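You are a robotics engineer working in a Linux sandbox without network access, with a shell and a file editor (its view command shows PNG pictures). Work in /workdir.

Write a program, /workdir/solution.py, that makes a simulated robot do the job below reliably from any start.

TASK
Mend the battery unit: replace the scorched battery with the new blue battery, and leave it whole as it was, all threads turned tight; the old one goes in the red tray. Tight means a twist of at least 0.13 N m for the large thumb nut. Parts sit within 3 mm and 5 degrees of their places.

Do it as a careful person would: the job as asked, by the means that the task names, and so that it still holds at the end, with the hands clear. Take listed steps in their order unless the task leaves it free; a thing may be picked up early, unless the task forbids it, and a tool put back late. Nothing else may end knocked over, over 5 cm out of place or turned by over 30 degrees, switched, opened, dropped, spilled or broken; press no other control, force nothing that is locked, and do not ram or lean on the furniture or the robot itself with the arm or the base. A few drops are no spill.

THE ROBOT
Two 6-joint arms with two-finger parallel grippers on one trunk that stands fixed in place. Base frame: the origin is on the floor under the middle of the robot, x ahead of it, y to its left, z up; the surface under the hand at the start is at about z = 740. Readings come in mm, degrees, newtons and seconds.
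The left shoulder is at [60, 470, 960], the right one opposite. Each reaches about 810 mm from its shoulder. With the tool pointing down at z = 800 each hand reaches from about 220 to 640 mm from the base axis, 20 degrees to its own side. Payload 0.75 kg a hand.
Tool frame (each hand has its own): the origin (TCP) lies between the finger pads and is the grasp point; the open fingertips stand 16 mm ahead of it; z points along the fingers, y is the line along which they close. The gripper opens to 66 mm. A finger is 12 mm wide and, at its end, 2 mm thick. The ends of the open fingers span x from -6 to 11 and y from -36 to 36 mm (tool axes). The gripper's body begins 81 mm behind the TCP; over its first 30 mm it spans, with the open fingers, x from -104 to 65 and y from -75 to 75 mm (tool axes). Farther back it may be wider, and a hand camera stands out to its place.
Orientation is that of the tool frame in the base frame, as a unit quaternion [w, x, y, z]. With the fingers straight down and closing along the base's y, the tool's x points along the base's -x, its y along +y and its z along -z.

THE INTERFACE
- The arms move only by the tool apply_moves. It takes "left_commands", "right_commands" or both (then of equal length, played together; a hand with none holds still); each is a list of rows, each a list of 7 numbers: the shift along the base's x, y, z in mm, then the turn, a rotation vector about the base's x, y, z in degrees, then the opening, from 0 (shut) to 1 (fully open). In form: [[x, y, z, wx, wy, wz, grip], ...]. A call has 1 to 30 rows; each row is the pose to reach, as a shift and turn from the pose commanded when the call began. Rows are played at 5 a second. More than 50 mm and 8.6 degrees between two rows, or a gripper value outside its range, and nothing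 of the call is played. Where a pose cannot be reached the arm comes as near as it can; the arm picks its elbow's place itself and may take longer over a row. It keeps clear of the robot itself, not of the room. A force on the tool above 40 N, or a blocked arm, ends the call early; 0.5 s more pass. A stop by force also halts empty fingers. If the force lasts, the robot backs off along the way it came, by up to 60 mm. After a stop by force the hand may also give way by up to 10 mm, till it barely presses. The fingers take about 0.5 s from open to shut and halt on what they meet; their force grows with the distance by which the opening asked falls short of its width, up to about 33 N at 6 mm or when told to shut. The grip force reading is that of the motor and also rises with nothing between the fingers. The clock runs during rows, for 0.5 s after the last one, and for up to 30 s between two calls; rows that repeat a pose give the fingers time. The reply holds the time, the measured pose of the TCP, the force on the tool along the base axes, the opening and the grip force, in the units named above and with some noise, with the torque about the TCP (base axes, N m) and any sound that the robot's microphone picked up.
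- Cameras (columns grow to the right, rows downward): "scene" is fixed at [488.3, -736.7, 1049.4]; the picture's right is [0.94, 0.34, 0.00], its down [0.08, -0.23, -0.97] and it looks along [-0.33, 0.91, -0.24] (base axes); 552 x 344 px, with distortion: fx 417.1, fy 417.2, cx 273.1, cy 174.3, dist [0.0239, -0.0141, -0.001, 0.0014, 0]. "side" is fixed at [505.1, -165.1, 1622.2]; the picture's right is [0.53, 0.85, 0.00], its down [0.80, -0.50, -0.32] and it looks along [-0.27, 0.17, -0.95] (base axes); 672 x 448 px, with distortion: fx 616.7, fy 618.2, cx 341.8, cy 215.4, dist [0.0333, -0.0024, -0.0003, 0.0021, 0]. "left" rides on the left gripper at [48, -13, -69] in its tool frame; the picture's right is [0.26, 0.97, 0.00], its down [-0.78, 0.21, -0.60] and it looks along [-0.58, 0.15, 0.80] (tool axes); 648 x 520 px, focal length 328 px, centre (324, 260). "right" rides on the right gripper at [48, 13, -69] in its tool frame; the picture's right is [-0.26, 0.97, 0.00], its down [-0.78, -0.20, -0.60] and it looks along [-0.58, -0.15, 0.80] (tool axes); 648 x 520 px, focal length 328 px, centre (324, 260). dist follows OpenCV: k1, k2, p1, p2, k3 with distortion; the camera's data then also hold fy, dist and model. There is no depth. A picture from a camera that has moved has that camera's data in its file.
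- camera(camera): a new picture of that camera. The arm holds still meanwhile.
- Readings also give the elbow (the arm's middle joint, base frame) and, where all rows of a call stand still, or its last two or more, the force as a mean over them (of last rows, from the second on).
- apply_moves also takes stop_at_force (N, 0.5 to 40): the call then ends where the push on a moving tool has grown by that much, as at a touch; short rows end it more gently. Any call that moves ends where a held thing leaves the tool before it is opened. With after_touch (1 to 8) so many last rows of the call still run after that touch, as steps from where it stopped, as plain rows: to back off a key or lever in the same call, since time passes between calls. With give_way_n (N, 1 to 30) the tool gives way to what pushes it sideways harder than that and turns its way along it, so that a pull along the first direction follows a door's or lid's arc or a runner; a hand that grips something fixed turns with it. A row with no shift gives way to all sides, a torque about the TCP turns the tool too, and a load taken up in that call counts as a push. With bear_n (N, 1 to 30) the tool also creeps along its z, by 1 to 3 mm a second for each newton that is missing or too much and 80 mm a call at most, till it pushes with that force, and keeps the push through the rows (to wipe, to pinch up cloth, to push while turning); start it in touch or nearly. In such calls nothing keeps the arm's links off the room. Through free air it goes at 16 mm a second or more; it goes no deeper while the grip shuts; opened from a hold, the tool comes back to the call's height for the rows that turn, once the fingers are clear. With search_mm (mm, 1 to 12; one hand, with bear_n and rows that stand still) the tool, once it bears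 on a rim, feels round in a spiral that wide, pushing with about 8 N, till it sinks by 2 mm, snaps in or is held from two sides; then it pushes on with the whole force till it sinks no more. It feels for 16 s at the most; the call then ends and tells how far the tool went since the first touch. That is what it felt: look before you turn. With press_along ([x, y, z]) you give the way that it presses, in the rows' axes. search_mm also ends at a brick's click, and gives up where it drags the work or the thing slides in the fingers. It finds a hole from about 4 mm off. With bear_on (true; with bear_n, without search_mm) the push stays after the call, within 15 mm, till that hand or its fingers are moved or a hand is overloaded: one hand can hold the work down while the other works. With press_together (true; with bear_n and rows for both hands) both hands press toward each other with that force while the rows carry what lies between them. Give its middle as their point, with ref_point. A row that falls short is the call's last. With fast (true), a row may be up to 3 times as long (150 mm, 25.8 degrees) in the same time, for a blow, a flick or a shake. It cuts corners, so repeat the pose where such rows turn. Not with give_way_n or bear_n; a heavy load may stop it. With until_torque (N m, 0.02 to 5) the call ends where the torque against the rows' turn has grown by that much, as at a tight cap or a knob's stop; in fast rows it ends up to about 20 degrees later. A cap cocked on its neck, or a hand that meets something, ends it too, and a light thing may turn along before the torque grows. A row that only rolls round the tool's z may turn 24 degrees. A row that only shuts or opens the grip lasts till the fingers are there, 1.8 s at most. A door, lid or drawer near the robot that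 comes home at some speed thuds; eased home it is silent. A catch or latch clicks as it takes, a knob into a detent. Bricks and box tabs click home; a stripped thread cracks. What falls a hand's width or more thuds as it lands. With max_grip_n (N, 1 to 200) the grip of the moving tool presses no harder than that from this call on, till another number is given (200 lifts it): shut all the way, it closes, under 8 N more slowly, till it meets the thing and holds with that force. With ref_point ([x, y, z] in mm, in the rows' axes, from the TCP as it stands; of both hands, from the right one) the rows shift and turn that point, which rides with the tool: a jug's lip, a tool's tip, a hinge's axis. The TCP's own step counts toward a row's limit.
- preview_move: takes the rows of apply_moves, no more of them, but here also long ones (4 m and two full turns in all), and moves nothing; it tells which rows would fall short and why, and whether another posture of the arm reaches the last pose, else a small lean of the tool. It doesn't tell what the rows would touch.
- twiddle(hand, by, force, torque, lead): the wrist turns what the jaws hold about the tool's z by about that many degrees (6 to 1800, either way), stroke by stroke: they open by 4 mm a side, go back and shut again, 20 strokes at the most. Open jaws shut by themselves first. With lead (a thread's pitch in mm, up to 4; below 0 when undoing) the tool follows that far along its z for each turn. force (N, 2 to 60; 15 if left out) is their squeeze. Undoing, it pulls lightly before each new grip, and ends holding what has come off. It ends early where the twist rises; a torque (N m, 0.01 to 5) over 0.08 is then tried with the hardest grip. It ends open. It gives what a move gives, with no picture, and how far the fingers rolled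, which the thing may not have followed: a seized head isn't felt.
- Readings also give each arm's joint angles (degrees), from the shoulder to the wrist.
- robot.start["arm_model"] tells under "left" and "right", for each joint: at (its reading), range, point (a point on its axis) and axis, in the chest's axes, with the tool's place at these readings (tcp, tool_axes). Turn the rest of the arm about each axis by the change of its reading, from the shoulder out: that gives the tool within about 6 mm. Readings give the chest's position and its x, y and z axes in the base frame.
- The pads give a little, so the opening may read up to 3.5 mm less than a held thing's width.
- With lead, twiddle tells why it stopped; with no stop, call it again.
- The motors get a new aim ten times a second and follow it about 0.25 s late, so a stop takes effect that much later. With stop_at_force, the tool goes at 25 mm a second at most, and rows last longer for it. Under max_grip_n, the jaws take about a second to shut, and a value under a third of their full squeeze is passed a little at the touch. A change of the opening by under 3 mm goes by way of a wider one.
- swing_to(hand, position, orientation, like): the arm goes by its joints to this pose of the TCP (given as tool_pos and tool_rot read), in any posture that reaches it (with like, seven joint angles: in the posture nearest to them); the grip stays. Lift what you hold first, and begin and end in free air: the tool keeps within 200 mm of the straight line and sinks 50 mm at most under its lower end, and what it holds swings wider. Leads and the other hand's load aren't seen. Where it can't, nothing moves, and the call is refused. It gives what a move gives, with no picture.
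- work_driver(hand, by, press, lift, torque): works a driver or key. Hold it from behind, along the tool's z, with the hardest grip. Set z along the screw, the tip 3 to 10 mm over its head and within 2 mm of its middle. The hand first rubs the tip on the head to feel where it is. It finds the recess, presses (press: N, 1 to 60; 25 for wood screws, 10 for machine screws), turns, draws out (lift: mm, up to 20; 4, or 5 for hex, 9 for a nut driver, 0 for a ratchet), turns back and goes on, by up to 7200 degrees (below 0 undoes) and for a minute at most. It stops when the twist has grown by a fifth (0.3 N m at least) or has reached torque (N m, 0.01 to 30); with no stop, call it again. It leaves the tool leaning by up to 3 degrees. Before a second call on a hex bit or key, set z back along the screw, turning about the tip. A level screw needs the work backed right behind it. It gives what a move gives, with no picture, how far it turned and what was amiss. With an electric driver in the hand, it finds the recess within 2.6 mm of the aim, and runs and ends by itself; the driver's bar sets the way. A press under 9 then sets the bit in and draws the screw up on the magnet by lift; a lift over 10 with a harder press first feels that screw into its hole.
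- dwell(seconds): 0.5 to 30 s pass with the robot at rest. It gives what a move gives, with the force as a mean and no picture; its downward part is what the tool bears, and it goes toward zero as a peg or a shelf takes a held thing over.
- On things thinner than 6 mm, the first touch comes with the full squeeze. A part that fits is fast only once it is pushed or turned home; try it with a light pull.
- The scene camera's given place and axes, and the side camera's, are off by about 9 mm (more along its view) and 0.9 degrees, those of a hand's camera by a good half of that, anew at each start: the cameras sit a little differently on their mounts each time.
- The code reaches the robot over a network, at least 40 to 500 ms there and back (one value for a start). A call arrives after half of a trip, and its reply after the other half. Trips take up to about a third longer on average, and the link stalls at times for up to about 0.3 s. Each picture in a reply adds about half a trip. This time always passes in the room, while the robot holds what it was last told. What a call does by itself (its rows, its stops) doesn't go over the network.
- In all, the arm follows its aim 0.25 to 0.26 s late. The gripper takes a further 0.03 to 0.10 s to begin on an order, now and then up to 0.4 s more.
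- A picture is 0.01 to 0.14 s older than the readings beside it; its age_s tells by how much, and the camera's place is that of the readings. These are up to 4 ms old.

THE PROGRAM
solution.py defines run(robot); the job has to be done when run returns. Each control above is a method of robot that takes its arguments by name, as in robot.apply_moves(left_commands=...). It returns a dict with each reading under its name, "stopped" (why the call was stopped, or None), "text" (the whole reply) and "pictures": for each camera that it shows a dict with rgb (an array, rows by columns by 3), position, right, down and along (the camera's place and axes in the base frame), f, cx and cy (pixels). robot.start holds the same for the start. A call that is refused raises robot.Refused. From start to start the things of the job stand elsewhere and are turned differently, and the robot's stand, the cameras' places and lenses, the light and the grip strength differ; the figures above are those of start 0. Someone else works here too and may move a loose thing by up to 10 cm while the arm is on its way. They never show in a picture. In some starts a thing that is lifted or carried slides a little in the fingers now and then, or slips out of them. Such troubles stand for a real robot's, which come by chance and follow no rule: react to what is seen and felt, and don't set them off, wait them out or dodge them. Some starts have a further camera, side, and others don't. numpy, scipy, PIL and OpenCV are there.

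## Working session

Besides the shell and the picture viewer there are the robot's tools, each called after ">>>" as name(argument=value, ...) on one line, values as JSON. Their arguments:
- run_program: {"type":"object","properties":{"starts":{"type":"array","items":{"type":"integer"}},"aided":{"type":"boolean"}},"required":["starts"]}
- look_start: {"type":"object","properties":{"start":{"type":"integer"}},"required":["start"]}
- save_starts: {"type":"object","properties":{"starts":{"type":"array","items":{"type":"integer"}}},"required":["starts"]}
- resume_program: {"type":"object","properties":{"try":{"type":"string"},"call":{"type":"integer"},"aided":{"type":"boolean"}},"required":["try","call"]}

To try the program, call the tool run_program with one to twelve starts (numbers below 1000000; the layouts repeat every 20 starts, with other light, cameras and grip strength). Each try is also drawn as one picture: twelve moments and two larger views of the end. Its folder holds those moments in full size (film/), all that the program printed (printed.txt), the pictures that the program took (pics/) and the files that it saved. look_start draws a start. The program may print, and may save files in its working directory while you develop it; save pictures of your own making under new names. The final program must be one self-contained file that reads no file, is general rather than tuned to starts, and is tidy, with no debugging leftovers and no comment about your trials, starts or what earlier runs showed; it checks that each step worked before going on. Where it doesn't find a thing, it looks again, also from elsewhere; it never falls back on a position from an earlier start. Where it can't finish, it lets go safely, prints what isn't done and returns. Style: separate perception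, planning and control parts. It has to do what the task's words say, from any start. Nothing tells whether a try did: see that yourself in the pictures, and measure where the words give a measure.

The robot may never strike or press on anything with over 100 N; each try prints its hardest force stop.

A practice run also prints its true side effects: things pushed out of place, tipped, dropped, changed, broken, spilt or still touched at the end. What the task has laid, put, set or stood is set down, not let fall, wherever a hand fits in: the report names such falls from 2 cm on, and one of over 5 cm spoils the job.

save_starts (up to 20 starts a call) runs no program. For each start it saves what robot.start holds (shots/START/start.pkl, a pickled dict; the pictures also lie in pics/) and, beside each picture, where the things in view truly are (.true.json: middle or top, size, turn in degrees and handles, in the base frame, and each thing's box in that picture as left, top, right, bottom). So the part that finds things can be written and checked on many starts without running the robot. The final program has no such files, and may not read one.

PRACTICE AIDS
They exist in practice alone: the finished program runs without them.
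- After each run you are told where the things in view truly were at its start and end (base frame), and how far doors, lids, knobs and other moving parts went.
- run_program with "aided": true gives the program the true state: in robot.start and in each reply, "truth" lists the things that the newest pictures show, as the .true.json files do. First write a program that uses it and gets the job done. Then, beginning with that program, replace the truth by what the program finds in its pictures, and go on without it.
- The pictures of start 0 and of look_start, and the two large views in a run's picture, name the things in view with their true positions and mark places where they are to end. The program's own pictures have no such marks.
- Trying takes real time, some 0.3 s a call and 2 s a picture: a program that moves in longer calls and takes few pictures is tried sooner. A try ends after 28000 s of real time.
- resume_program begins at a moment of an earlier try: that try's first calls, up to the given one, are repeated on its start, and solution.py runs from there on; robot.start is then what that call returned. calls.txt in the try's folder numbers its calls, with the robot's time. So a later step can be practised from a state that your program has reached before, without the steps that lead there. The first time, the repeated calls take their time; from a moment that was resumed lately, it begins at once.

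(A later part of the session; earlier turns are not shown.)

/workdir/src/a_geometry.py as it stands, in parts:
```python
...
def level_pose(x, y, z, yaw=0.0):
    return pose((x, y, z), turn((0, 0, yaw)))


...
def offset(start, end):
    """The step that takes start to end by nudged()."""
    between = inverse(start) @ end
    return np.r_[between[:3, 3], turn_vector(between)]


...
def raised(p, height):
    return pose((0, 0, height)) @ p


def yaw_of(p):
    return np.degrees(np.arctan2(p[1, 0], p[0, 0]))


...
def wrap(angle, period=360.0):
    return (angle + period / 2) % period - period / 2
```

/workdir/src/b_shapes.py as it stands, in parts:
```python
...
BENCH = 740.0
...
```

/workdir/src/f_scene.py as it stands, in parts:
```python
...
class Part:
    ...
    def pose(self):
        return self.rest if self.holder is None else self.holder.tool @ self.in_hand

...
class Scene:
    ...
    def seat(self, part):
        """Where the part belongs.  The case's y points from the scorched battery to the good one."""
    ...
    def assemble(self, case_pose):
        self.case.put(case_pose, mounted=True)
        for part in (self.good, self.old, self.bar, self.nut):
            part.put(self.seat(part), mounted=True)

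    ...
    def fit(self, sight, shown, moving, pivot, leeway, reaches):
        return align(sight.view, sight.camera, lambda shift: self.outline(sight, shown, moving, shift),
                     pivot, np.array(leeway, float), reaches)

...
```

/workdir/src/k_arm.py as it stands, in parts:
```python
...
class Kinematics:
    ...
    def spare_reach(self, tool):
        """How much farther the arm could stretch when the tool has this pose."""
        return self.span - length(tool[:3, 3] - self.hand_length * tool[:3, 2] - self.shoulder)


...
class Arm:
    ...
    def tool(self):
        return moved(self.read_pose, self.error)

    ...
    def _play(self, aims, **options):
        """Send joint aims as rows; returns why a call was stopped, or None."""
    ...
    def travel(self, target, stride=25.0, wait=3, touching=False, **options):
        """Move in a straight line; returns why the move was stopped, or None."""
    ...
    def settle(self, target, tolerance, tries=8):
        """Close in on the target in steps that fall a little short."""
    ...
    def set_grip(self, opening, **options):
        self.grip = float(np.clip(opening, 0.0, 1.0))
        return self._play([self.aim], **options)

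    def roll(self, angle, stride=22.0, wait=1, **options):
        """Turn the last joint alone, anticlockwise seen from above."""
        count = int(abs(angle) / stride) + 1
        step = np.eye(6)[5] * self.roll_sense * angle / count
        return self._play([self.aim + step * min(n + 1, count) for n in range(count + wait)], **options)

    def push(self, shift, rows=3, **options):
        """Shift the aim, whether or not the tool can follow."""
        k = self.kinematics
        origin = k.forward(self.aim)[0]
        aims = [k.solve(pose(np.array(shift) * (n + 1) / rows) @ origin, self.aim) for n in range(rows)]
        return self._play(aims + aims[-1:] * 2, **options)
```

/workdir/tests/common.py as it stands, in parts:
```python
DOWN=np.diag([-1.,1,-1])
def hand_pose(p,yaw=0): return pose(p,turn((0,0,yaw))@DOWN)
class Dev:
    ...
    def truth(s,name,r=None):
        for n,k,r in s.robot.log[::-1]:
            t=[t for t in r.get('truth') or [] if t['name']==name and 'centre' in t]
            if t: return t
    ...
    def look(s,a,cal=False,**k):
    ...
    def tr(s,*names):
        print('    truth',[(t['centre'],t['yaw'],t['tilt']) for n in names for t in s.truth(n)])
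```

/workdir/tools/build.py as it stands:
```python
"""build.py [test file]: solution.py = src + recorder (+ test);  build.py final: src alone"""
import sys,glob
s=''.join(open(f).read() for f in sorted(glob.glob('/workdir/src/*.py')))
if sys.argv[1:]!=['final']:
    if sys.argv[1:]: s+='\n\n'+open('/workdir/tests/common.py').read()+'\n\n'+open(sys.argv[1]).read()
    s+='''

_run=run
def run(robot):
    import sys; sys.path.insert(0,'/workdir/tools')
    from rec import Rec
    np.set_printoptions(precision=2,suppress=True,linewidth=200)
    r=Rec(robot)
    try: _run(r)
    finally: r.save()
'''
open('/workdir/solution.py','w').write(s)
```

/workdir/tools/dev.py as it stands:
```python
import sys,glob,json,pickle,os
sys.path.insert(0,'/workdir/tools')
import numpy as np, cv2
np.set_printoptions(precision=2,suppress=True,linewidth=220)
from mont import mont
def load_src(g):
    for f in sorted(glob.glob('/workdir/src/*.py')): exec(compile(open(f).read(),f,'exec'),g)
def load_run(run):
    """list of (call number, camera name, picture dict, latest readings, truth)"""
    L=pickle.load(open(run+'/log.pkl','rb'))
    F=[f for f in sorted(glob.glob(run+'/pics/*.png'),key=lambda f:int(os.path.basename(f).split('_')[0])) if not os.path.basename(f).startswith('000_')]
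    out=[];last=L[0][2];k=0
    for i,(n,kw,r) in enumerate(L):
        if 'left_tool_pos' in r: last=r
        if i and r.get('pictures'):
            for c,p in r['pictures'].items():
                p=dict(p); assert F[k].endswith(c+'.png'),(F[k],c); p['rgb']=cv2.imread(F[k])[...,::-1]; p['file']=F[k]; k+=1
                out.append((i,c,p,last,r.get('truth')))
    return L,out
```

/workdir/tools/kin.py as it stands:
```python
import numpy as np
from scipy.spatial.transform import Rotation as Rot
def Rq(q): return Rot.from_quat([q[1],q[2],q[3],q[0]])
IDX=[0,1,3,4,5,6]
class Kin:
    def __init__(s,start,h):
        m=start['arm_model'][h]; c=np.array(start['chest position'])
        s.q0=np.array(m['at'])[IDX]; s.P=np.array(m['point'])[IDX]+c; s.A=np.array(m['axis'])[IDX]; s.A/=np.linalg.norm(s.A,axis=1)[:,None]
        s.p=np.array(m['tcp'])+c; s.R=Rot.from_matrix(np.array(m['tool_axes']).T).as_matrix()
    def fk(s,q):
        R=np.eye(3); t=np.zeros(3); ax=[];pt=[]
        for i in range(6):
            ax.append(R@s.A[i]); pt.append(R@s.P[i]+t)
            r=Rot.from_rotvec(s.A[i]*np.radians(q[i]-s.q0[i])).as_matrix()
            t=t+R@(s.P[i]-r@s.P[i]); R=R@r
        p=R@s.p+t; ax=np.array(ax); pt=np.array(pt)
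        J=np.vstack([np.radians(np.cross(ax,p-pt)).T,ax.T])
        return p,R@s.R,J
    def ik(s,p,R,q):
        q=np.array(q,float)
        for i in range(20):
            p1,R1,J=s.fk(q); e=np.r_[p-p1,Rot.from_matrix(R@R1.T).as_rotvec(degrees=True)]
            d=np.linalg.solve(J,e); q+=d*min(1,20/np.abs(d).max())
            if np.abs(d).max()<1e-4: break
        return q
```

```bash
cd /workdir && cat tools/rec.py tools/geo1.py tools/mont.py; ls runs shots/0 shots/0/pics view; cat shots/0/pics/000_scene.true.json | head -80
```

```text
import pickle
class Rec:
    """Development wrapper: records every call and reply."""
    def __init__(s, robot):
        s._r=robot; s.start=robot.start; s.Refused=robot.Refused; s.log=[('start',{},robot.start)]
    def __getattr__(s, name):
        f=getattr(s._r,name)
        def call(**k):
            r=f(**k); s.log.append((name,k,r)); return r
        return call
    def save(s):
        import copy
        out=[]
        for n,k,r in s.log:
            r=dict(r)
            if r.get('pictures'): r['pictures']={c:{a:b for a,b in p.items() if a!='rgb'} for c,p in r['pictures'].items()}
            out.append((n,k,r))
        pickle.dump(out,open('log.pkl','wb'))
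from dev import *
load_src(globals())
from kin import *
NOM={'left':pose((47.7,-12.5,-67.9),turn((-31.2,-23.95,72.45))),'right':pose((47.7,12.5,-70.3),turn((-25.75,-33.35,100.82)))}
_,X=pickle.load(open('view/fingers.pkl','rb'))
def tool(r,h): return pose(r[h+'_tool_pos'],Rq(r[h+'_tool_rot']).as_matrix())
CASE=level_pose(415,10,740)
def bodies():
    zb=POCKET_FLOOR+BATTERY_HALF[2]
    return [(CASE,case_outline,Solid.box(CASE_HALF).placed(pose((0,0,DECK-CASE_HALF[2])))),
      (CASE@pose((0,POCKET_Y,zb)),lambda e:battery_outline(e,'blue'),Solid.box(BATTERY_HALF)),
      (CASE@pose((0,-POCKET_Y,zb)),lambda e:battery_outline(e,'brown'),Solid.box(BATTERY_HALF)),
      (CASE@pose((0,0,zb+BATTERY_HALF[2]+5)),bar_outline,Solid.box(BAR_HALF)),
      (CASE@pose((0,0,zb+BATTERY_HALF[2]+16)),nut_outline,Solid.disc(NUT_RADIUS,6))]
def scene(cam,M,gap,which=range(5),masks=None):
    eye=cam[:3,3]; B=bodies(); F=[s.placed(cam@inverse(M)) for s in finger_solids(gap)]; out=[]
    for i,(p,f,s) in enumerate(B):
        if i not in which: continue
        o=f(carry(inverse(p),eye)).placed(p)
        if masks is None or i not in masks:
            seen=np.ones(len(o),bool)
            for s in F+[b[2].placed(b[0]) for j,b in enumerate(B) if j!=i and (j>i or j==0 and i<3)]: seen&=~s.hides(eye,o.points)
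            if masks is not None: masks[i]=seen
        else: seen=masks[i]
        out.append(o[seen])
    return Outline.joined(out)
def draw(v,cam,o,sc=2):
    im=cv2.resize(np.clip(v.rgb[...,::-1]*220,0,255).astype(np.uint8),None,fx=sc,fy=sc,interpolation=cv2.INTER_CUBIC)
    for p in v.project(carry(inverse(cam),o.points)): cv2.circle(im,tuple(int(round(x*16)) for x in np.clip((p+.5)*sc-.5,-1e4,1e4)),20,(0,255,0),-1,cv2.LINE_AA,4)
    return im
def centroid_init(v,cam):
    y=(v.rgb@np.array(TONES['yellow']))/(v.rgb.max(2)+.15)>.5
    n,lab,st,ce=cv2.connectedComponentsWithStats(y.astype(np.uint8)); k=1+st[1:,4].argmax()
    r=v.rays(np.argwhere(lab==k)[:,::-1])@cam[:3,:3].T; P=cam[:3,3]+r*((783-cam[2,3])/r[:,2])[:,None]
    (cx,cy),_,_=cv2.minAreaRect(P[:,:2].astype(np.float32))
    return pose((415-cx,10-cy,0))@cam
if __name__=='__main__':
  OUT=[];ims=[]
  for s,run in ((0,'runs/004_start0'),(20,'runs/004_start20')):
    L,P=load_run(run)
    for i,c,p,r,t in P[5:15]:
        v=View(p); M=nudged(NOM[c],X[(s,c)]); T=tool(r,c); cam=T@M; gap=r[c+'_finger_gap']
        for which,re in (((3,),(16,10,6,4)),(range(5),(8,6,4,3,2))):
            f=align(v,cam,lambda S:scene(inverse(S)@cam,M,gap,which).placed(S),CASE@pose((0,0,40)),[10,10,10,4,4,4],re); cam=inverse(f.shift)@cam
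        K=Kin(L[0][2],c); q=K.ik(T[:3,3],T[:3,:3],np.array(r[c+'_joint angles'])[IDX]); Tt=cam@inverse(M); qt=K.ik(Tt[:3,3],Tt[:3,:3],q)
        print(s,i,c,round(f.support,2),f.points,'d',motion(T,Tt),'dq',qt-q,'q',np.round(q)); OUT.append((p,cam,M,gap))
        ims.append(draw(v,cam,scene(cam,M,gap))[:700,200:1100])
  pickle.dump(OUT,open('view/geo.pkl','wb'))
  mont([ims[i] for i in (0,2,6,13)],'view/a.jpg',2)
import sys, cv2, numpy as np
def mont(ims, out, cols=3, scale=1.0):
    ims=[cv2.resize(i,None,fx=scale,fy=scale,interpolation=cv2.INTER_AREA if scale<1 else cv2.INTER_CUBIC) for i in ims]
    h=max(i.shape[0] for i in ims); w=max(i.shape[1] for i in ims)
    rows=(len(ims)+cols-1)//cols
    M=np.zeros((rows*h,cols*w,3),np.uint8)
    for k,i in enumerate(ims): M[k//cols*h:k//cols*h+i.shape[0],k%cols*w:k%cols*w+i.shape[1]]=i
    cv2.imwrite(out,M)
if __name__=='__main__':
    out,cols,scale=sys.argv[1],int(sys.argv[2]),float(sys.argv[3])
    ims=[]
    for f in sys.argv[4:]:
        i=cv2.imread(f); cv2.putText(i,f.split('/')[-1][:-4],(5,i.shape[0]-10),0,0.7,(0,255,0),2); ims.append(i)
    mont(ims,out,cols,scale)
runs:
002_start0
003_start0
004_start0
004_start20
005_start4
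005_start5
006_start5
007_start4
007_start5
008_start4
008_start5
009_start4
010_start0
011_start0
012_start0
012_start5
013_start0
013_start5

shots/0:
pics
start.pkl

shots/0/pics:
000_left.json
000_left.png
000_left.true.json
000_right.json
000_right.png
000_right.true.json
000_scene.json
000_scene.png
000_scene.true.json
000_side.json
000_side.png
000_side.true.json

view:
a.jpg
a.png
all_left.jpg
all_right.jpg
all_scene.jpg
all_side.jpg
fingers.pkl
geo.pkl
{"time_s": 0.0, "things": [{"name": "blue battery", "centre": [415.0, 44.0, 763.0], "size": [37.0, 68.0, 19.0], "yaw": -90.0, "tilt": 0, "foot_top_z": [754.0, 773.0], "box": [362, 221, 401, 236]}, {"name": "blue battery", "centre": [423.0, 148.0, 749.0], "size": [37.0, 68.0, 19.0], "yaw": -24.0, "tilt": 0, "foot_top_z": [740.0, 759.0], "box": [387, 211, 405, 224]}, {"name": "yellow clamp bar", "centre": [415.0, 10.0, 778.0], "size": [148.0, 28.0, 10.0], "yaw": -90.0, "tilt": 0, "foot_top_z": [773.0, 783.0], "box": [367, 213, 392, 248]}, {"name": "large thumb nut", "centre": [415.0, 10.0, 789.0], "size": [24.0, 24.0, 12.0], "yaw": -90.0, "tilt": 0, "foot_top_z": [783.0, 795.0], "box": [374, 218, 388, 227]}, {"name": "scorched battery", "centre": [415.0, -24.0, 763.0], "size": [37.0, 68.0, 19.0], "yaw": -90.0, "tilt": 0, "foot_top_z": [754.0, 773.0], "box": [357, 233, 398, 249]}, {"name": "red tray", "top": [347.0, -196.0, 744.0], "size": [96.0, 116.0], "yaw": -94.0}, {"name": "battery unit case", "centre": [415.0, 10.0, 765.0], "size": [152.0, 100.0, 50.0], "yaw": -90.0, "tilt": 0, "foot_top_z": [740.0, 790.0], "box": [344, 219, 410, 268]}, {"name": "insulating tape", "centre": [545.0, 90.0, 749.0], "size": [62.0, 62.0, 19.0], "yaw": -90.0, "tilt": 0, "foot_top_z": [740.0, 759.0], "box": [435, 228, 444, 246]}, {"name":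 "small screw", "centre": [599.0, 179.0, 756.0], "size": [6.0, 5.0, 11.0], "yaw": 70.0, "tilt": 83, "foot_top_z": [752.0, 760.0]}, {"name": "small screw", "centre": [611.0, 222.0, 756.0], "size": [6.0, 5.0, 11.0], "yaw": -24.0, "tilt": 83, "foot_top_z": [752.0, 760.0]}, {"name": "steel parts dish", "centre": [620.0, 200.0, 761.0], "size": [150.0, 146.0, 42.0], "yaw": -90.0, "tilt": 0, "foot_top_z": [740.0, 782.0]}, {"name": "small screw", "centre": [631.0, 190.0, 756.0], "size": [6.0, 5.0, 11.0], "yaw": 23.0, "tilt": 83, "foot_top_z": [752.0, 760.0]}, {"name": "red tray", "centre": [347.0, -196.0, 753.0], "size": [105.0, 125.0, 26.0], "yaw": -94.0, "tilt": 0, "foot_top_z": [740.0, 766.0], "box": [261, 256, 364, 321]}, {"name": "tester's TEST key", "centre": [574.0, 357.0, 764.0], "handles": [[574.0, 357.0, 765.0]], "moves": "slides", "axis": [0.0, 0.0, -1.0], "now": -0.0, "shut_open": [0.0, 2.0]}, {"name": "cell tester's contact clip", "centre": [565.0, 383.0, 770.0], "handles": [[551.0, 385.0, 774.0]], "moves": "turns", "axis": [0.1, 0.99, 0.0], "pivot": [595.0, 380.0, 766.0], "now": -0.0, "shut_open": [0.0, 100.0]}, {"name": "cell tester", "centre": [595.0, 380.0, 754.0], "size": [81.0, 99.0, 29.0], "yaw": -96.0, "tilt": 0, "foot_top_z": [740.0, 769.0]}]}
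```

View /workdir/start0/pics/000_side.png

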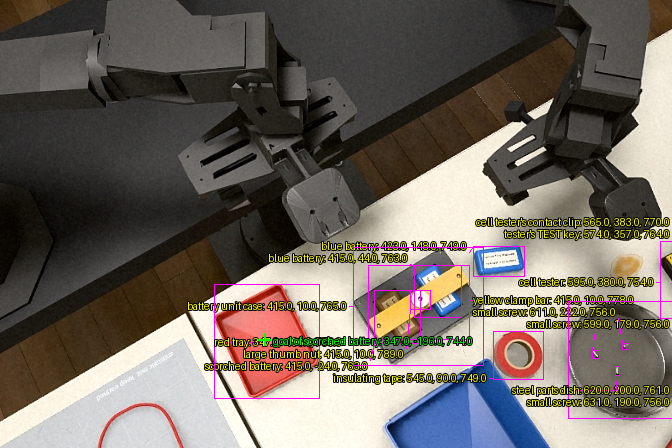

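View /workdir/start0/pics/000_scene.png

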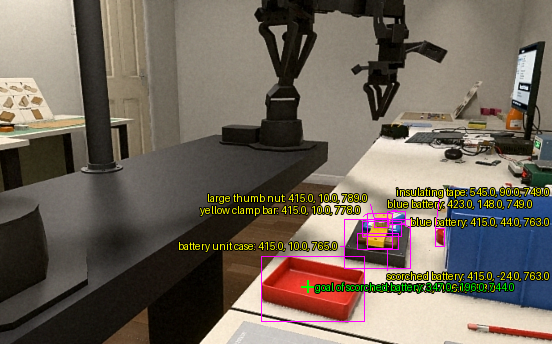

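```bash
cd /workdir && ls runs/004_start0/pics runs/013_start0/pics | head -60; python3 tools/mont.py view/a.jpg 3 0.75 $(ls runs/004_start0/pics/*.png | sed -n '5,13p')
```

```text
runs/004_start0/pics:
000_left.json
000_left.png
000_right.json
000_right.png
000_scene.json
000_scene.png
000_side.json
000_side.png
003_left.json
003_left.png
006_left.json
006_left.png
008_left.json
008_left.png
010_left.json
010_left.png
013_left.json
013_left.png
018_left.json
018_left.png
020_left.json
020_left.png
023_left.json
023_left.png
025_left.json
025_left.png
028_left.json
028_left.png
035_right.json
035_right.png
037_right.json
037_right.png
040_right.json
040_right.png
042_right.json
042_right.png
045_right.json
045_right.png
053_right.json
053_right.png
055_right.json
055_right.png
057_right.json
057_right.png
059_right.json
059_right.png
062_right.json
062_right.png
066_right.json
066_right.png
068_right.json
068_right.png

runs/013_start0/pics:
000_left.json
000_left.png
000_right.json
000_right.png
000_scene.json
```

View /workdir/view/a.jpg

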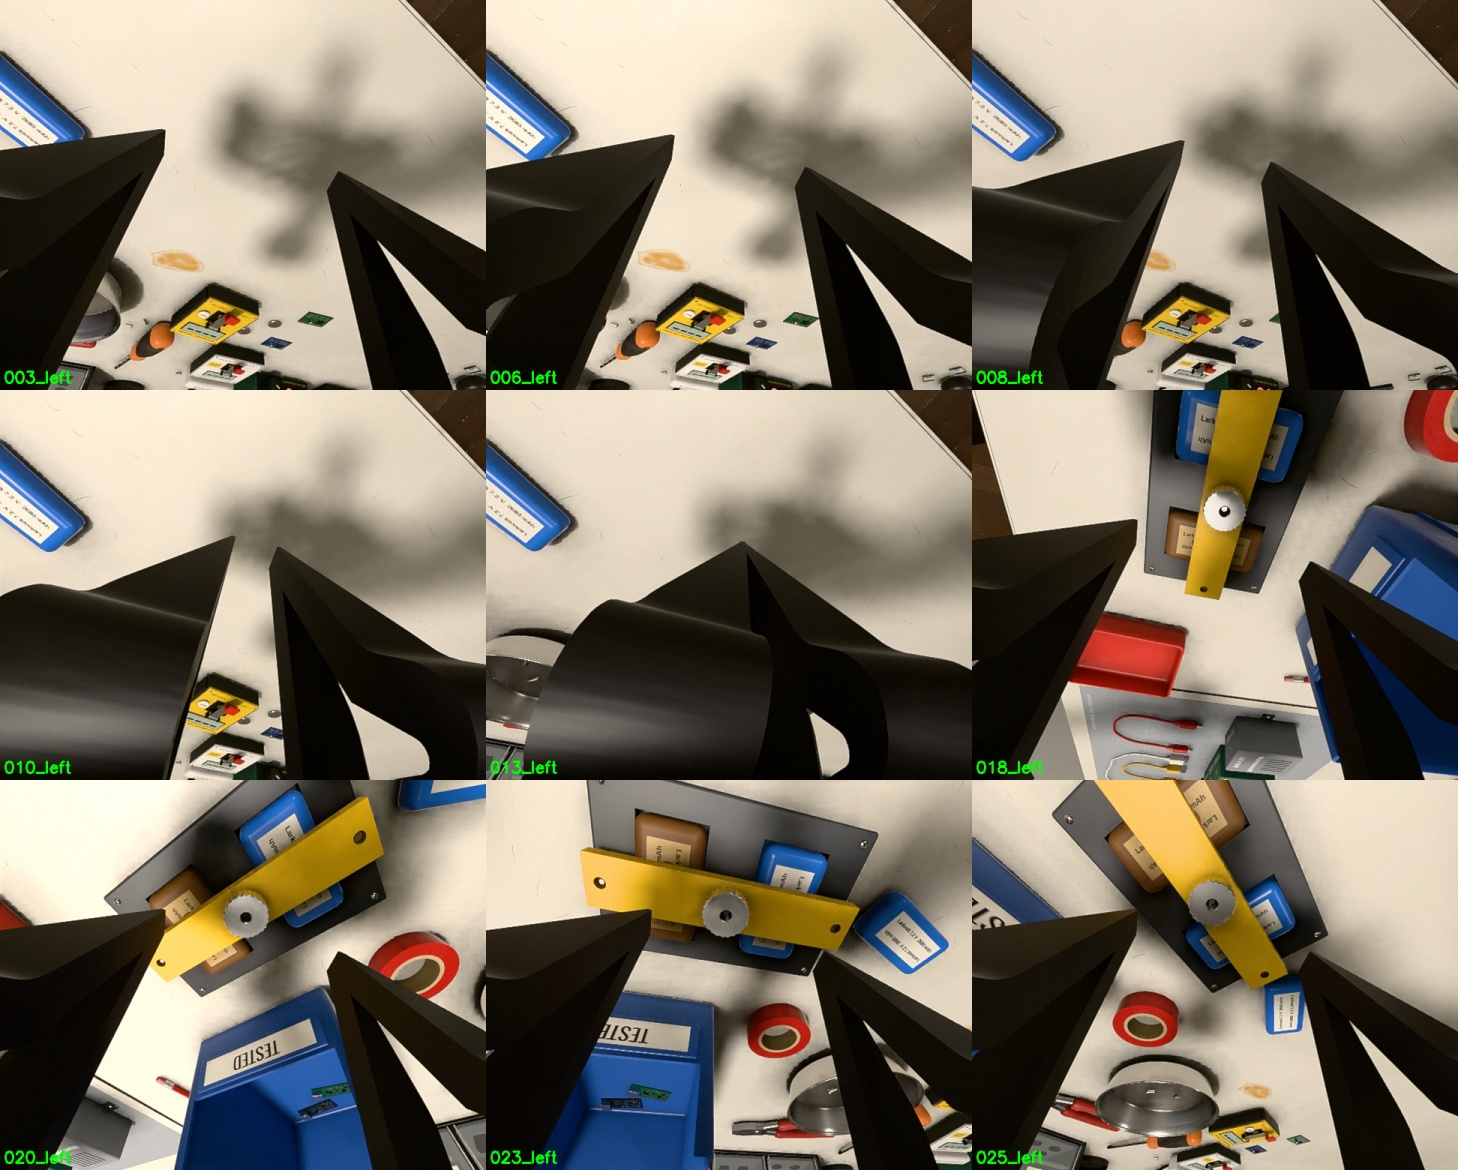

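```bash
cd /workdir && cat tests/t3.py; tail -30 runs/012_start0/printed.txt | cut -c1-220; head -12 runs/012_start0/calls.txt | cut -c1-200; python3 tools/mont.py view/a.jpg 2 1 shots/5/pics/000_scene.png shots/4/pics/000_scene.png shots/5/pics/000_left.png shots/5/pics/000_right.png shots/4/pics/000_left.png shots/4/pics/000_right.png
```

```text
def run(robot):
    d=Dev(robot); sc=d.scene
    c=d.truth('battery unit case')[0]['centre']; sc.assemble(level_pose(c[0],c[1],BENCH))
    n=sc.nut.pose[:3,3]
    h=max(d.A,key=lambda h:d.A[h].kinematics.spare_reach(pose(n,DOWN))); a=d.a=d.A[h]; o=d.A['left' if h=='right' else 'right']
    o.travel(hand_pose((330,330*(1 if h=='right' else -1),1000)))
    a.travel(hand_pose(n+(-20,0,110))); d.look(a,True,leeway=(10,10,10,4,4,4),reaches=(24,16,12,8,6,4,3,2))
    a.travel(hand_pose(n+(0,0,45))); d.look(a,True)
    a.set_grip(38/66); a.roll(-160-a.roll_angle,20); d.look(a)
    for i in range(11):
        n=sc.nut.pose[:3,3]
        t=hand_pose(n+(0,0,12.5),yaw_of(a.tool)+180)
        if i==0: d.go(a,t,4)
        else: a.settle(t,(1,1,2,1,1,1))
        d.st('at'); a.set_grip(0,max_grip_n=15); d.st('shut')
        if i==0:
            a.push((0,0,-6)); d.st('push')
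            for k in range(10): a.roll(2); d.st()
            for k in range(3): a.roll(8); d.st()
            a.push((0,0,6)); d.st('unpush')
        a.roll(160-a.roll_angle,20); d.st('rolled')
        a.set_grip(38/66); d.st('open'); a.roll(-160-a.roll_angle,20)
        s=d.look(a); f=sc.fit(s,[sc.nut],[sc.nut],sc.nut.pose,(1,1,2,1,1,.01),(6,4,3,2)); sc.nut.rest=f.shift@sc.nut.rest
        print('nut',round(f.support,2),offset(sc.seat(sc.nut),sc.nut.pose)); d.tr('large thumb nut','battery unit case')
    open pos [414.46   7.39 799.57] roll 24.2 lag -1.37 F [0.8, -1.4, -0.6] T [0.03, 0.16, 0.03] gap 44.3 0.0  
look 0.87 309 err [-1.04 -0.81 -1.1   0.08 -0.62 -2.77] tool-case [ 0.12  1.12 74.6 ] case [415.24   9.17] 0.2
    down pos [416.46   9.19 799.  ] roll 54.9 lag -0.27 F [-3.9, 6.1, 18.9] T [0.7, 0.3, 0.02] gap 44.8 1.8  
    shut 200 pos [417.86   9.09 799.2 ] roll 54.8 lag -0.17 F [3.4, -3.8, 18.9] T [0.6, 0.3, 0.04] gap 22.4 33.4  
     pos [417.96   8.99 799.2 ] roll 53.8 lag -1.17 F [-14.8, 17.3, 17.2] T [-0.05, -0.07, 0.15] gap 22.4 33.4  
     pos [417.96   8.99 799.1 ] roll 51.8 lag -1.17 F [3.2, -5.1, 18.5] T [0.7, 0.25, 0.16] gap 22.4 33.4  
     pos [417.96   8.89 799.2 ] roll 50.1 lag -1.47 F [-13.1, 17.1, 15.5] T [0.14, -0.08, 0.21] gap 22.4 33.1  
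     pos [417.96   8.79 799.2 ] roll 48.0 lag -1.37 F [-6.6, 8.2, 16.1] T [0.24, -0.02, 0.19] gap 22.2 33.5  
     pos [417.76   8.59 799.2 ] roll 42.2 lag -1.57 F [-2.9, 2.4, 15.7] T [0.62, 0.3, 0.25] gap 22.2 32.8  
     pos [417.26   7.89 799.1 ] roll 36.3 lag -1.67 F [-1.1, 1.3, 16.8] T [0.36, 0.16, 0.24] gap 22.2 32.9  
     pos [417.16   7.59 799.  ] roll 30.2 lag -1.57 F [-12.8, 15.2, 16.6] T [0.01, -0.08, 0.26] gap 22.2 33.2  
     pos [417.06   7.39 799.1 ] roll 24.2 lag -1.57 F [-12.4, 14.5, 14.8] T [-0.03, -0.07, 0.25] gap 22.2 33.0  
    truth [([415.0, 10.0, 789.0], -177.0, 0), ([415.0, 10.0, 765.0], -90.0, 0)]
    open pos [415.96   6.19 799.8 ] roll 24.2 lag -1.57 F [5.0, -6.7, 1.4] T [0.04, 0.17, 0.04] gap 44.3 0.1  
look 0.85 331 err [-1.04 -0.81 -1.17  0.05 -0.68 -2.77] tool-case [-0.4   1.82 72.03] case [415.75   8.77] -0.0
    down pos [416.76   8.69 798.93] roll 55.0 lag -0.15 F [-8.5, 10.3, 17.6] T [0.58, 0.24, 0.01] gap 45.4 3.4  
    shut pos [417.76   8.49 799.33] roll 55.2 lag 0.00 F [3.0, -2.3, -0.8] T [-0.3, -0.1, -0.01] gap 29.1 0.1 stopped in row 1 (left hand): the force on the tool passed its limit at 40 N (the readings are from after the 
     pos [417.26   9.29 799.33] roll 55.8 lag 1.40 F [-2.4, 2.8, 1.0] T [-0.36, -0.13, -0.18] gap 22.8 33.3  
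     pos [416.86   9.39 799.43] roll 58.2 lag 1.00 F [-9.5, 12.3, 0.4] T [-0.34, -0.14, -0.17] gap 22.8 33.2  
     pos [417.16   9.39 799.23] roll 59.9 lag 1.30 F [10.8, -13.9, 2.4] T [0.27, 0.26, -0.2] gap 22.8 32.8  
     pos [416.86   9.59 799.13] roll 62.9 lag 0.30 F [-2.2, 3.6, -1.1] T [-0.43, -0.16, 0.01] gap 22.8 32.9  
     pos [415.86   9.69 799.43] roll 71.1 lag 0.10 F [11.7, -15.7, 3.2] T [0.25, 0.24, 0.0] gap 22.2 32.7  
     pos [417.16  10.59 799.33] roll 79.1 lag 0.10 F [7.0, -9.3, 2.0] T [0.18, 0.13, 0.02] gap 21.5 33.3  
     pos [416.36  10.29 799.53] roll 86.9 lag 0.30 F [-4.2, 5.7, -0.6] T [0.01, 0.09, -0.09] gap 21.3 33.2  
     pos [416.26  10.49 799.53] roll 95.0 lag 0.20 F [-9.1, 11.9, -1.5] T [-0.11, -0.07, -0.1] gap 21.3 33.3  
     pos [416.16  10.49 799.63] roll 102.7 lag 0.50 F [-14.2, 18.6, 0.6] T [-0.44, -0.26, -0.07] gap 21.3 32.8  
     pos [416.06  10.59 799.63] roll 111.0 lag 0.20 F [-1.8, 2.3, 2.0] T [-0.33, 0.05, -0.07] gap 21.3 32.7  
     pos [415.66  10.79 799.53] roll 118.9 lag 0.30 F [-14.7, 18.4, -0.6] T [-0.15, -0.15, -0.1] gap 21.3 33.4  
     pos [415.56  10.89 799.53] roll 126.9 lag 0.30 F [-5.2, 6.0, 0.5] T [-0.27, 0.13, -0.06] gap 21.3 32.9  
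    truth [([416.0, 10.0, 789.0], -131.0, 0), ([416.0, 10.0, 765.0], -90.0, 0)]
1 3.7 s apply_moves
2 6.8 s apply_moves
3 7.1 s camera
4 10.0 s apply_moves
5 10.2 s camera
6 13.5 s apply_moves
7 19.3 s apply_moves
8 20.6 s apply_moves
9 21.9 s apply_moves
10 23.3 s apply_moves
11 24.6 s apply_moves
12 26.4 s apply_moves
```

View /workdir/view/a.jpg

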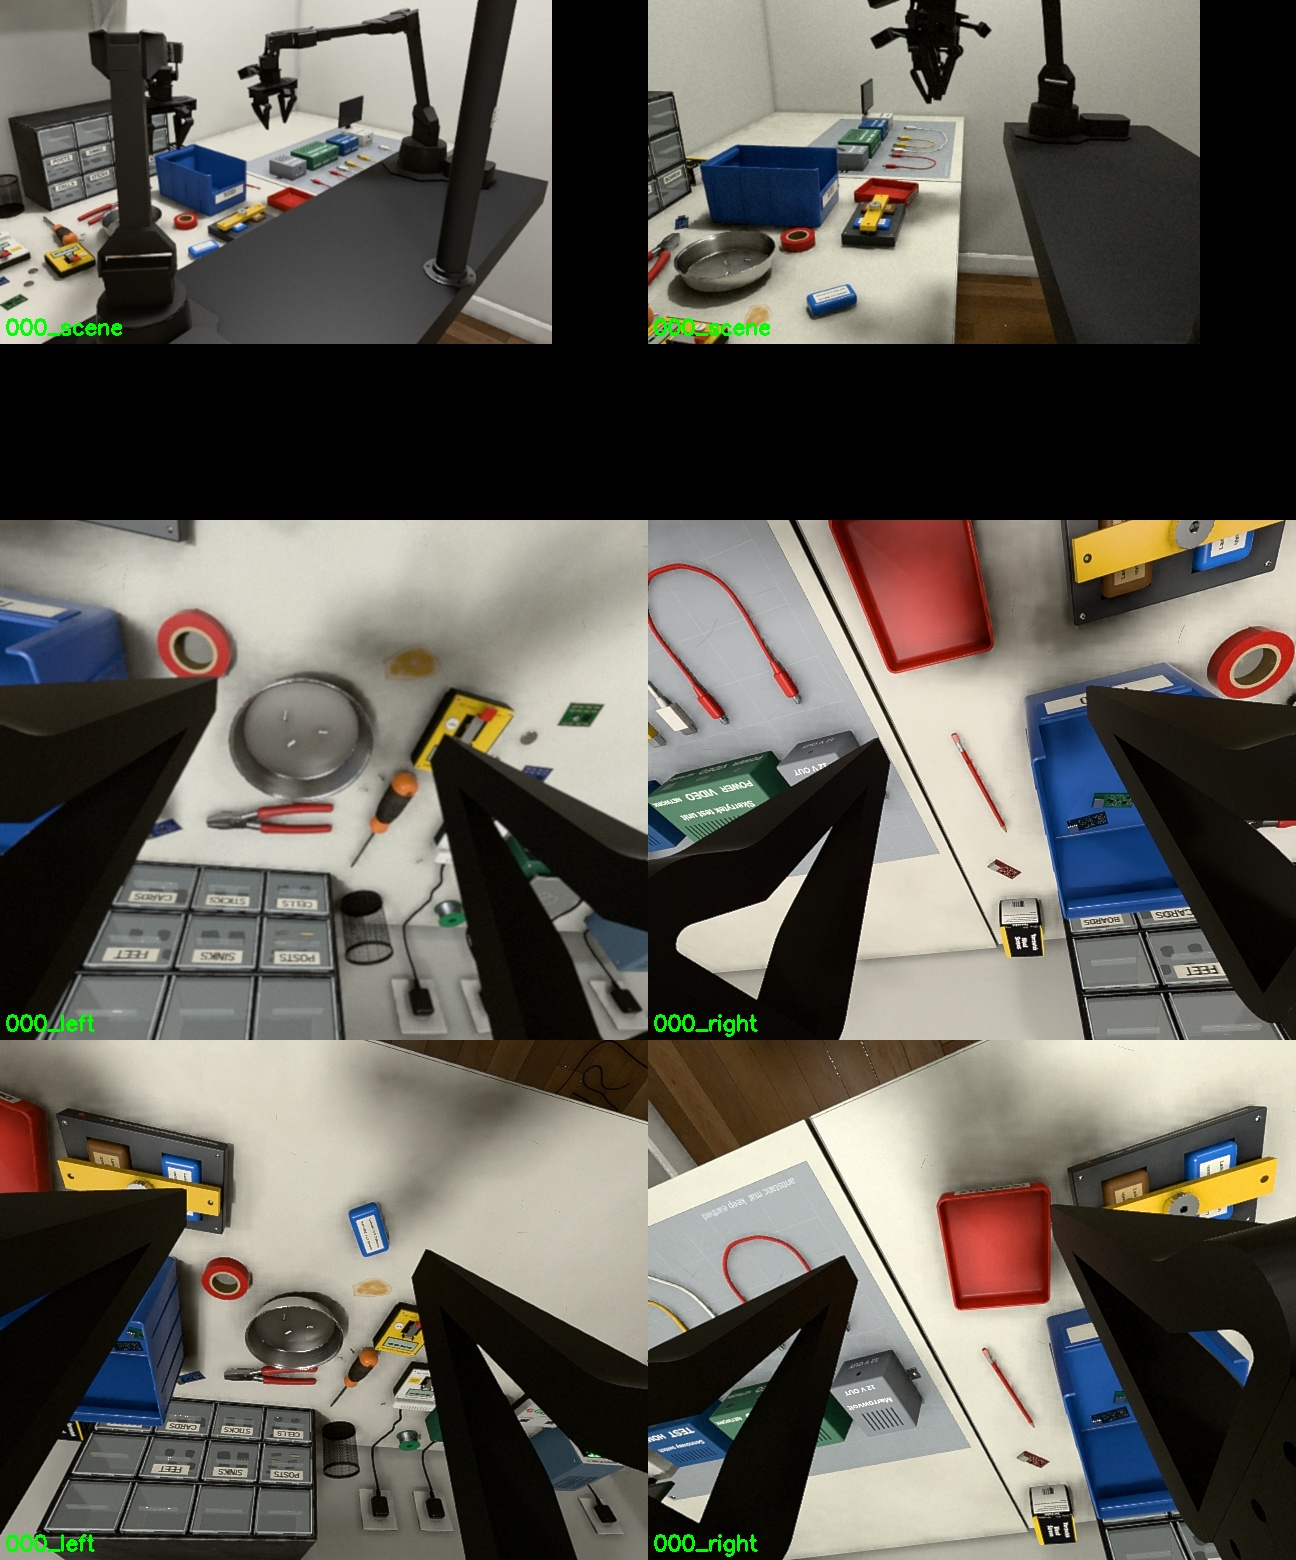

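```bash
cd /workdir && cat tools/truecmd.py tools/sysid4.py; python3 - <<'E'
import sys; sys.path.insert(0,'tools')
from dev import *
L=pickle.load(open('runs/011_start0/log.pkl','rb'))
print(L[0][2].keys())
print(L[5][2]['text'] if 'text' in L[5][2] else '')
print(L[6][2]['text'])
E
```

```text
from dev import *
load_src(globals())
run,h=sys.argv[1:3]
L=pickle.load(open(run+'/log.pkl','rb')); S=L[0][2]; k=Kinematics(S,h)
J=lambda r:np.array(r[h+'_joint angles'])[k.moving]
q0=J(S); P=k.forward(q0+[0,-.62,-.23,0,0,0])[0]; P[:3,:3]=np.diag([-1.,1,-1])
for i,(n,kw,r) in enumerate(L):
    if h+'_tool_pos' not in r or not i: continue
    rows=0
    if n=='apply_moves' and h+'_commands' in kw: P=moved(P,np.array(kw[h+'_commands'][-1][:6])); rows=len(kw[h+'_commands'])
    q=J(r)
    if int(sys.argv[3])<=i<int(sys.argv[4]): print(i,rows,r['time_s'],'cmd',P[:3,3],'z axis',np.degrees(P[:2,2]),'lead',k.solve(P,q)-q,'q',q,'pos',r[h+'_tool_pos'])
from dev import *
load_src(globals())
from scipy.optimize import least_squares
for run,h in [a.split(':') for a in sys.argv[1:]]:
    L=pickle.load(open(run+'/log.pkl','rb')); S=L[0][2]; k=Kinematics(S,h)
    J=lambda r:np.array(r[h+'_joint angles'])[k.moving]
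    P0=pose(S[h+'_tool_pos'],k.forward(J(S))[0][:3,:3])
    print('start',motion(pose(P0[:3,3],np.diag([-1.,1,-1])),P0))
    def leads(x):
        P=moved(P0,x); q0=J(S); out=[];D=[]
        for n,kw,r in L[1:]:
            if h+'_tool_pos' not in r: continue
            if n=='apply_moves' and h+'_commands' in kw: P=moved(P,np.array(kw[h+'_commands'][-1][:6]))
            q=J(r); out.append(k.solve(P,q)-q); D.append(q-q0); q0=q
        return np.array(out),np.array(D)
    def res(x):
        l,d=leads(x[:6]); m=(np.abs(d)>.25)&(np.abs(d)<20)
        return np.r_[((l-x[6:12]*np.sign(d)-np.r_[0,x[12:14],0,x[14],0])[m]),x[:3]*.01]
    s=least_squares(res,np.zeros(15),loss='soft_l1',f_scale=.2,diff_step=None,x_scale=1,max_nfev=8,jac=lambda x:np.stack([(res(x+.05*e)-res(x))/.05 for e in np.eye(15)],1))
    print(run,h,'cmd offset',s.x[:6],'half',s.x[6:12],'centre',s.x[12:])
    l,d=leads(s.x[:6])
    for j in range(6):
        for sg in (1,-1):
            m=(d[:,j]*sg>.25); print('  j',j,sg,m.sum(),np.percentile(l[m,j],[10,50,90]) if m.any() else '',end='')
        print()
dict_keys(['stopped', 'text', 'time_s', 'left_tool_pos', 'left_tool_rot', 'left_wrist_force', 'left_ft_torque', 'left_finger_gap', 'left_gripper_force', 'left_joint angles', 'left_elbow', 'right_tool_pos', 'right_tool_rot', 'right_wrist_force', 'right_ft_torque', 'right_finger_gap', 'right_gripper_force', 'right_joint angles', 'right_elbow', 'chest position', 'chest axes', 'truth', 'pictures', 'arm_model'])
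taken
time_s: 12.7
left_tool_pos: [416.1, 10.8, 837.1]
left_tool_rot: [0.001, -0.025, 1.0, -0.002]
left_wrist_force: [-0.1, -0.6, 3.6]
left_mean force: [-0.05, -0.15, 2.7]
left_ft_torque: [0.16, 0.27, -0.03]
left_finger_gap: 38.0
left_gripper_force: 0.0
left_joint angles: [52.2, 56.5, 0.0, 40.9, 0.0, 82.4, 55.1]
left_elbow: [233.0, 246.0, 1075.9]
right_tool_pos: [328.8, -329.3, 1008.2]
right_tool_rot: [0.011, 0.001, 1.0, 0.007]
right_wrist_force: [3.6, 2.8, 0.2]
right_mean force: [3.93, 2.65, -0.11]
right_ft_torque: [-0.06, 0.07, 0.02]
right_finger_gap: 65.9
right_gripper_force: 0.1
right_joint angles: [27.5, -10.4, 0.0, 111.6, 0.2, 77.5, 27.5]
right_elbow: [64.0, -467.9, 1265.9]
left joints allow a turn about the tool's z of: [230.0, -120.0]
chest position: [-0.0, 0.1, 960.0]
chest axes: [[1.0, 0.0, 0.0], [0.0, 1.0, 0.0], [0.0, 0.0, 1.0]]
```

```bash
cd /workdir && df -h . | tail -1 && cat > tests/t5.py <<'E'
def run(robot):
    d=Dev(robot); sc=d.scene
    c=d.truth('battery unit case')[0]['centre']; sc.assemble(level_pose(c[0],c[1],BENCH))
    n=sc.nut.pose[:3,3]
    h=max(d.A,key=lambda h:d.A[h].kinematics.spare_reach(pose(n,DOWN))); a=d.a=d.A[h]; o=d.A['left' if h=='right' else 'right']
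    o.travel(hand_pose((330,330*(1 if h=='right' else -1),1000)))
    a.travel(hand_pose(n+(-20,0,110))); d.look(a,True,leeway=(10,10,10,4,4,4),reaches=(24,16,12,8,6,4,3,2))
    a.grip=44/66
    yaw=-205 if h=='left' else -25
    a.travel(hand_pose(n+(0,0,28),yaw))
    def q(tag): print('   ',tag,'pos',a.tool[:3,3]-sc.nut.pose[:3,3],'roll %.0f'%a.roll_angle,'lead',(a.aim-a.joints)[:5],'gap',a.gap,(d.rig.readings['stopped'] or '')[:90])
    for i in range(11):
        s=d.look(a); f=sc.fit(s,[sc.nut],[sc.nut],sc.nut.pose,(.3,.3,2,.3,.3,.01),(6,4,3,2))
        rise=offset(sc.seat(sc.nut),f.shift@sc.nut.rest); sc.nut.rest=raised(sc.seat(sc.nut),rise[2])
        print('nut',round(f.support,2),rise[:3],'call',len(robot.log)-1); d.tr('large thumb nut','battery unit case')
        n=sc.nut.pose[:3,3]
        t=hand_pose(n+(0,0,13),yaw)
        a.travel(t,5); q('down'); a.settle(t,(1.2,1,1.5,1.2,1.2,3),4); q('at')
        a.set_grip(0,max_grip_n=200); q('shut')
        a.aim=a.aim; a._play([a.joints+a.sag]*2)
        a.roll(168-a.roll_angle); q('rolled')
        if rise[2]>4.5:
            a.push((0,0,16)); q('pull'); s=d.look(a); d.tr('large thumb nut','battery unit case')
            if a.tool[2,3]-sc.nut.pose[2,3]>18: break
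            a.push((0,0,-16)); q('back')
        a.set_grip(44/66)
        a.travel(hand_pose(n+(0,0,27),yaw_of(a.tool)+180),8,wait=1); q('up')
        a.roll(-(wrap(yaw_of(a.tool)+180-yaw-180)+180)); q('back')
E
python3 tools/build.py tests/t5.py
```

```text
/dev/vda        252G  1.7G   80G   2% /
```

>>> run_program(starts=[0], aided=true)

```text
start 0: the program ran to its end; ended at 218 s after 108 calls; force stops 0; side effects: none; picture: runs/014_start0/film.png
truly, at the start (base frame, mm): blue battery middle [415.0, 44.0, 763.0], turned -90.0 degrees; blue battery middle [423.0, 148.0, 749.0], turned -24.0 degrees; yellow clamp bar middle [415.0, 10.0, 778.0], turned -90.0 degrees; large thumb nut middle [415.0, 10.0, 789.0], turned -90.0 degrees; scorched battery middle [415.0, -24.0, 763.0], turned -90.0 degrees; red tray top [347.0, -196.0, 744.0], turned -94.0 degrees; battery unit case middle [415.0, 10.0, 765.0], turned -90.0 degrees; insulating tape middle [545.0, 90.0, 749.0], turned -90.0 degrees; small screw middle [599.0, 179.0, 756.0], turned 70.0 degrees; small screw middle [611.0, 222.0, 756.0], turned -24.0 degrees; steel parts dish middle [620.0, 200.0, 761.0], turned -90.0 degrees; small screw middle [631.0, 190.0, 756.0], turned 23.0 degrees; red tray middle [347.0, -196.0, 753.0], turned -94.0 degrees; tester's TEST key middle [574.0, 357.0, 764.0], slid to -0.0 (shut 0.0, open 2.0); cell tester's contact clip middle [565.0, 383.0, 770.0], turned to -0.0 degrees (shut 0.0, open 100.0); cell tester middle [595.0, 380.0, 754.0], turned -96.0 degrees
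truly, at the end (base frame, mm): blue battery middle [412.0, 47.0, 763.0], turned -89.0 degrees; blue battery middle [423.0, 148.0, 749.0], turned -24.0 degrees; yellow clamp bar middle [412.0, 13.0, 778.0], turned -89.0 degrees; large thumb nut middle [445.0, 17.0, 770.0], turned -64.0 degrees; scorched battery middle [413.0, -21.0, 763.0], turned -89.0 degrees; red tray top [347.0, -196.0, 744.0], turned -94.0 degrees; battery unit case middle [412.0, 13.0, 765.0], turned -89.0 degrees; insulating tape middle [545.0, 90.0, 749.0], turned -90.0 degrees; red tray middle [347.0, -196.0, 753.0], turned -94.0 degrees; parts bin middle [640.0, -50.0, 802.0], turned -90.0 degrees; small screw middle [599.0, 179.0, 756.0], turned 70.0 degrees; red lead middle [365.0, -410.0, 743.0]; red plug middle [451.0, -360.0, 746.0], turned -90.0 degrees; steel parts dish middle [620.0, 200.0, 761.0], turned -90.0 degrees; small screw middle [631.0, 190.0, 756.0], turned 23.0 degrees; small screw middle [611.0, 222.0, 756.0], turned -24.0 degrees
truly, parts that move: tester's TEST key slides from 0 (shut) to 2 (open) mm: -0 at the start, -0 to -0 on the way, -0 at the end; cell tester's contact clip turns from 0 (shut) to 100 (open) degrees: -0 at the start, -0 to -0 on the way, -0 at the end
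ead [-0.2  -2.4  -0.12  0.35 -0.37] gap 44.3 
    back pos [ 2.17 -2.07 37.51] roll -150 lead [-0.1  -1.8   0.78  0.25 -1.07] gap 44.3 
look 0.95 365 err [-1.07 -0.91 -0.94  0.09 -0.27 -2.76] tool-case [ 2.07 -1.79 90.56] case [410.65  12.28] 0.8
nut 0.73 [ 0.02 -0.11  4.13] call 82
    truth [([412.0, 12.0, 794.0], -88.0, 0), ([412.0, 13.0, 765.0], -89.0, 0)]
    down pos [-1.23 -0.49 14.23] roll -150 lead [ 0.01 -0.84  0.92  0.1  -1.34] gap 44.3 
    at pos [-0.73 -0.79 14.33] roll -150 lead [-0.01 -1.3   1.05 -0.12 -1.31] gap 44.3 
    shut pos [ 0.67 -0.09 14.33] roll -150 lead [ 0.19 -1.3   1.05  0.08 -1.31] gap 21.3 
    rolled pos [ 2.47 -1.39 21.53] roll 168 lead [-0.01 -1.    0.73  0.27 -1.18] gap 21.3 
    up pos [ 0.67 -0.39 29.23] roll 168 lead [-0.12 -2.34  0.25  0.45 -0.87] gap 44.3 
    back pos [ 3.27 -2.79 39.33] roll -150 lead [ 0.08 -1.74  1.15  0.05 -1.27] gap 44.3 
look 0.86 328 err [-1.07 -0.91 -1.13  0.28 -0.34 -2.76] tool-case [ 3.34 -2.94 92.27] case [410.59  12.44] 1.0
nut 0.02 [ 0.01 -0.01  3.89] call 91
    truth [([445.0, 17.0, 770.0], -64.0, 180), ([412.0, 13.0, 765.0], -89.0, 0)]
    down pos [-0.96  0.96 13.38] roll -150 lead [ 0.06 -0.78  0.52  0.08 -1.28] gap 44.3 
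    at pos [-0.96  0.96 13.38] roll -150 lead [ 0.06 -0.78  0.52  0.08 -1.28] gap 44.3 
    shut pos [-0.96 -0.04 13.48] roll -150 lead [-0.04 -0.98  0.82  0.18 -1.38] gap 0.0 
    rolled pos [ 0.14 -1.94 17.78] roll 168 lead [-0.11 -1.45  0.98  0.46 -1.29] gap 0.0 
    up pos [-0.06 -3.14 29.68] roll 168 lead [-0.38 -2.32  0.46  0.36 -0.56] gap 43.7 
    back pos [ 2.34 -2.54 37.98] roll -150 lead [ 0.02 -1.72  0.76 -0.04 -1.16] gap 43.7 
look 0.85 325 err [-1.07 -0.91 -1.03  0.11 -0.44 -2.76] tool-case [ 2.48 -2.7  90.97] case [410.44  12.59] 0.9
nut 0.02 [-0.01  0.01  4.21] call 99
    truth [([445.0, 17.0, 770.0], -64.0, 180), ([412.0, 13.0, 765.0], -89.0, 0)]
    down pos [ 0.08 -0.7  11.16] roll -150 lead [ 0.04 -1.28  1.25  0.04 -1.37] gap 43.7 
    at pos [ 0.38 -0.1  13.06] roll -150 lead [ 0.01 -0.87  0.69  0.14 -0.83] gap 43.7 
    shut pos [-1.02  0.7  11.16] roll -150 lead [-0.09 -1.17  0.79  0.14 -1.23] gap 4.0 
    rolled pos [ 0.28 -0.1  14.56] roll -98 lead [0. 0. 0. 0. 0.] gap 0.0 stopped in row 5 (left hand): the held thing left the tool; the commanded pose is now the 
    up pos [ 2.98 -4.2  38.96] roll -98 lead [-0.06 -1.44  0.29  0.27 -0.26] gap 43.7 
    back pos [ 3.08 -5.9  43.86] roll -150 lead [ 0.24 -1.44  1.19 -0.93 -0.96] gap 43.7
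```

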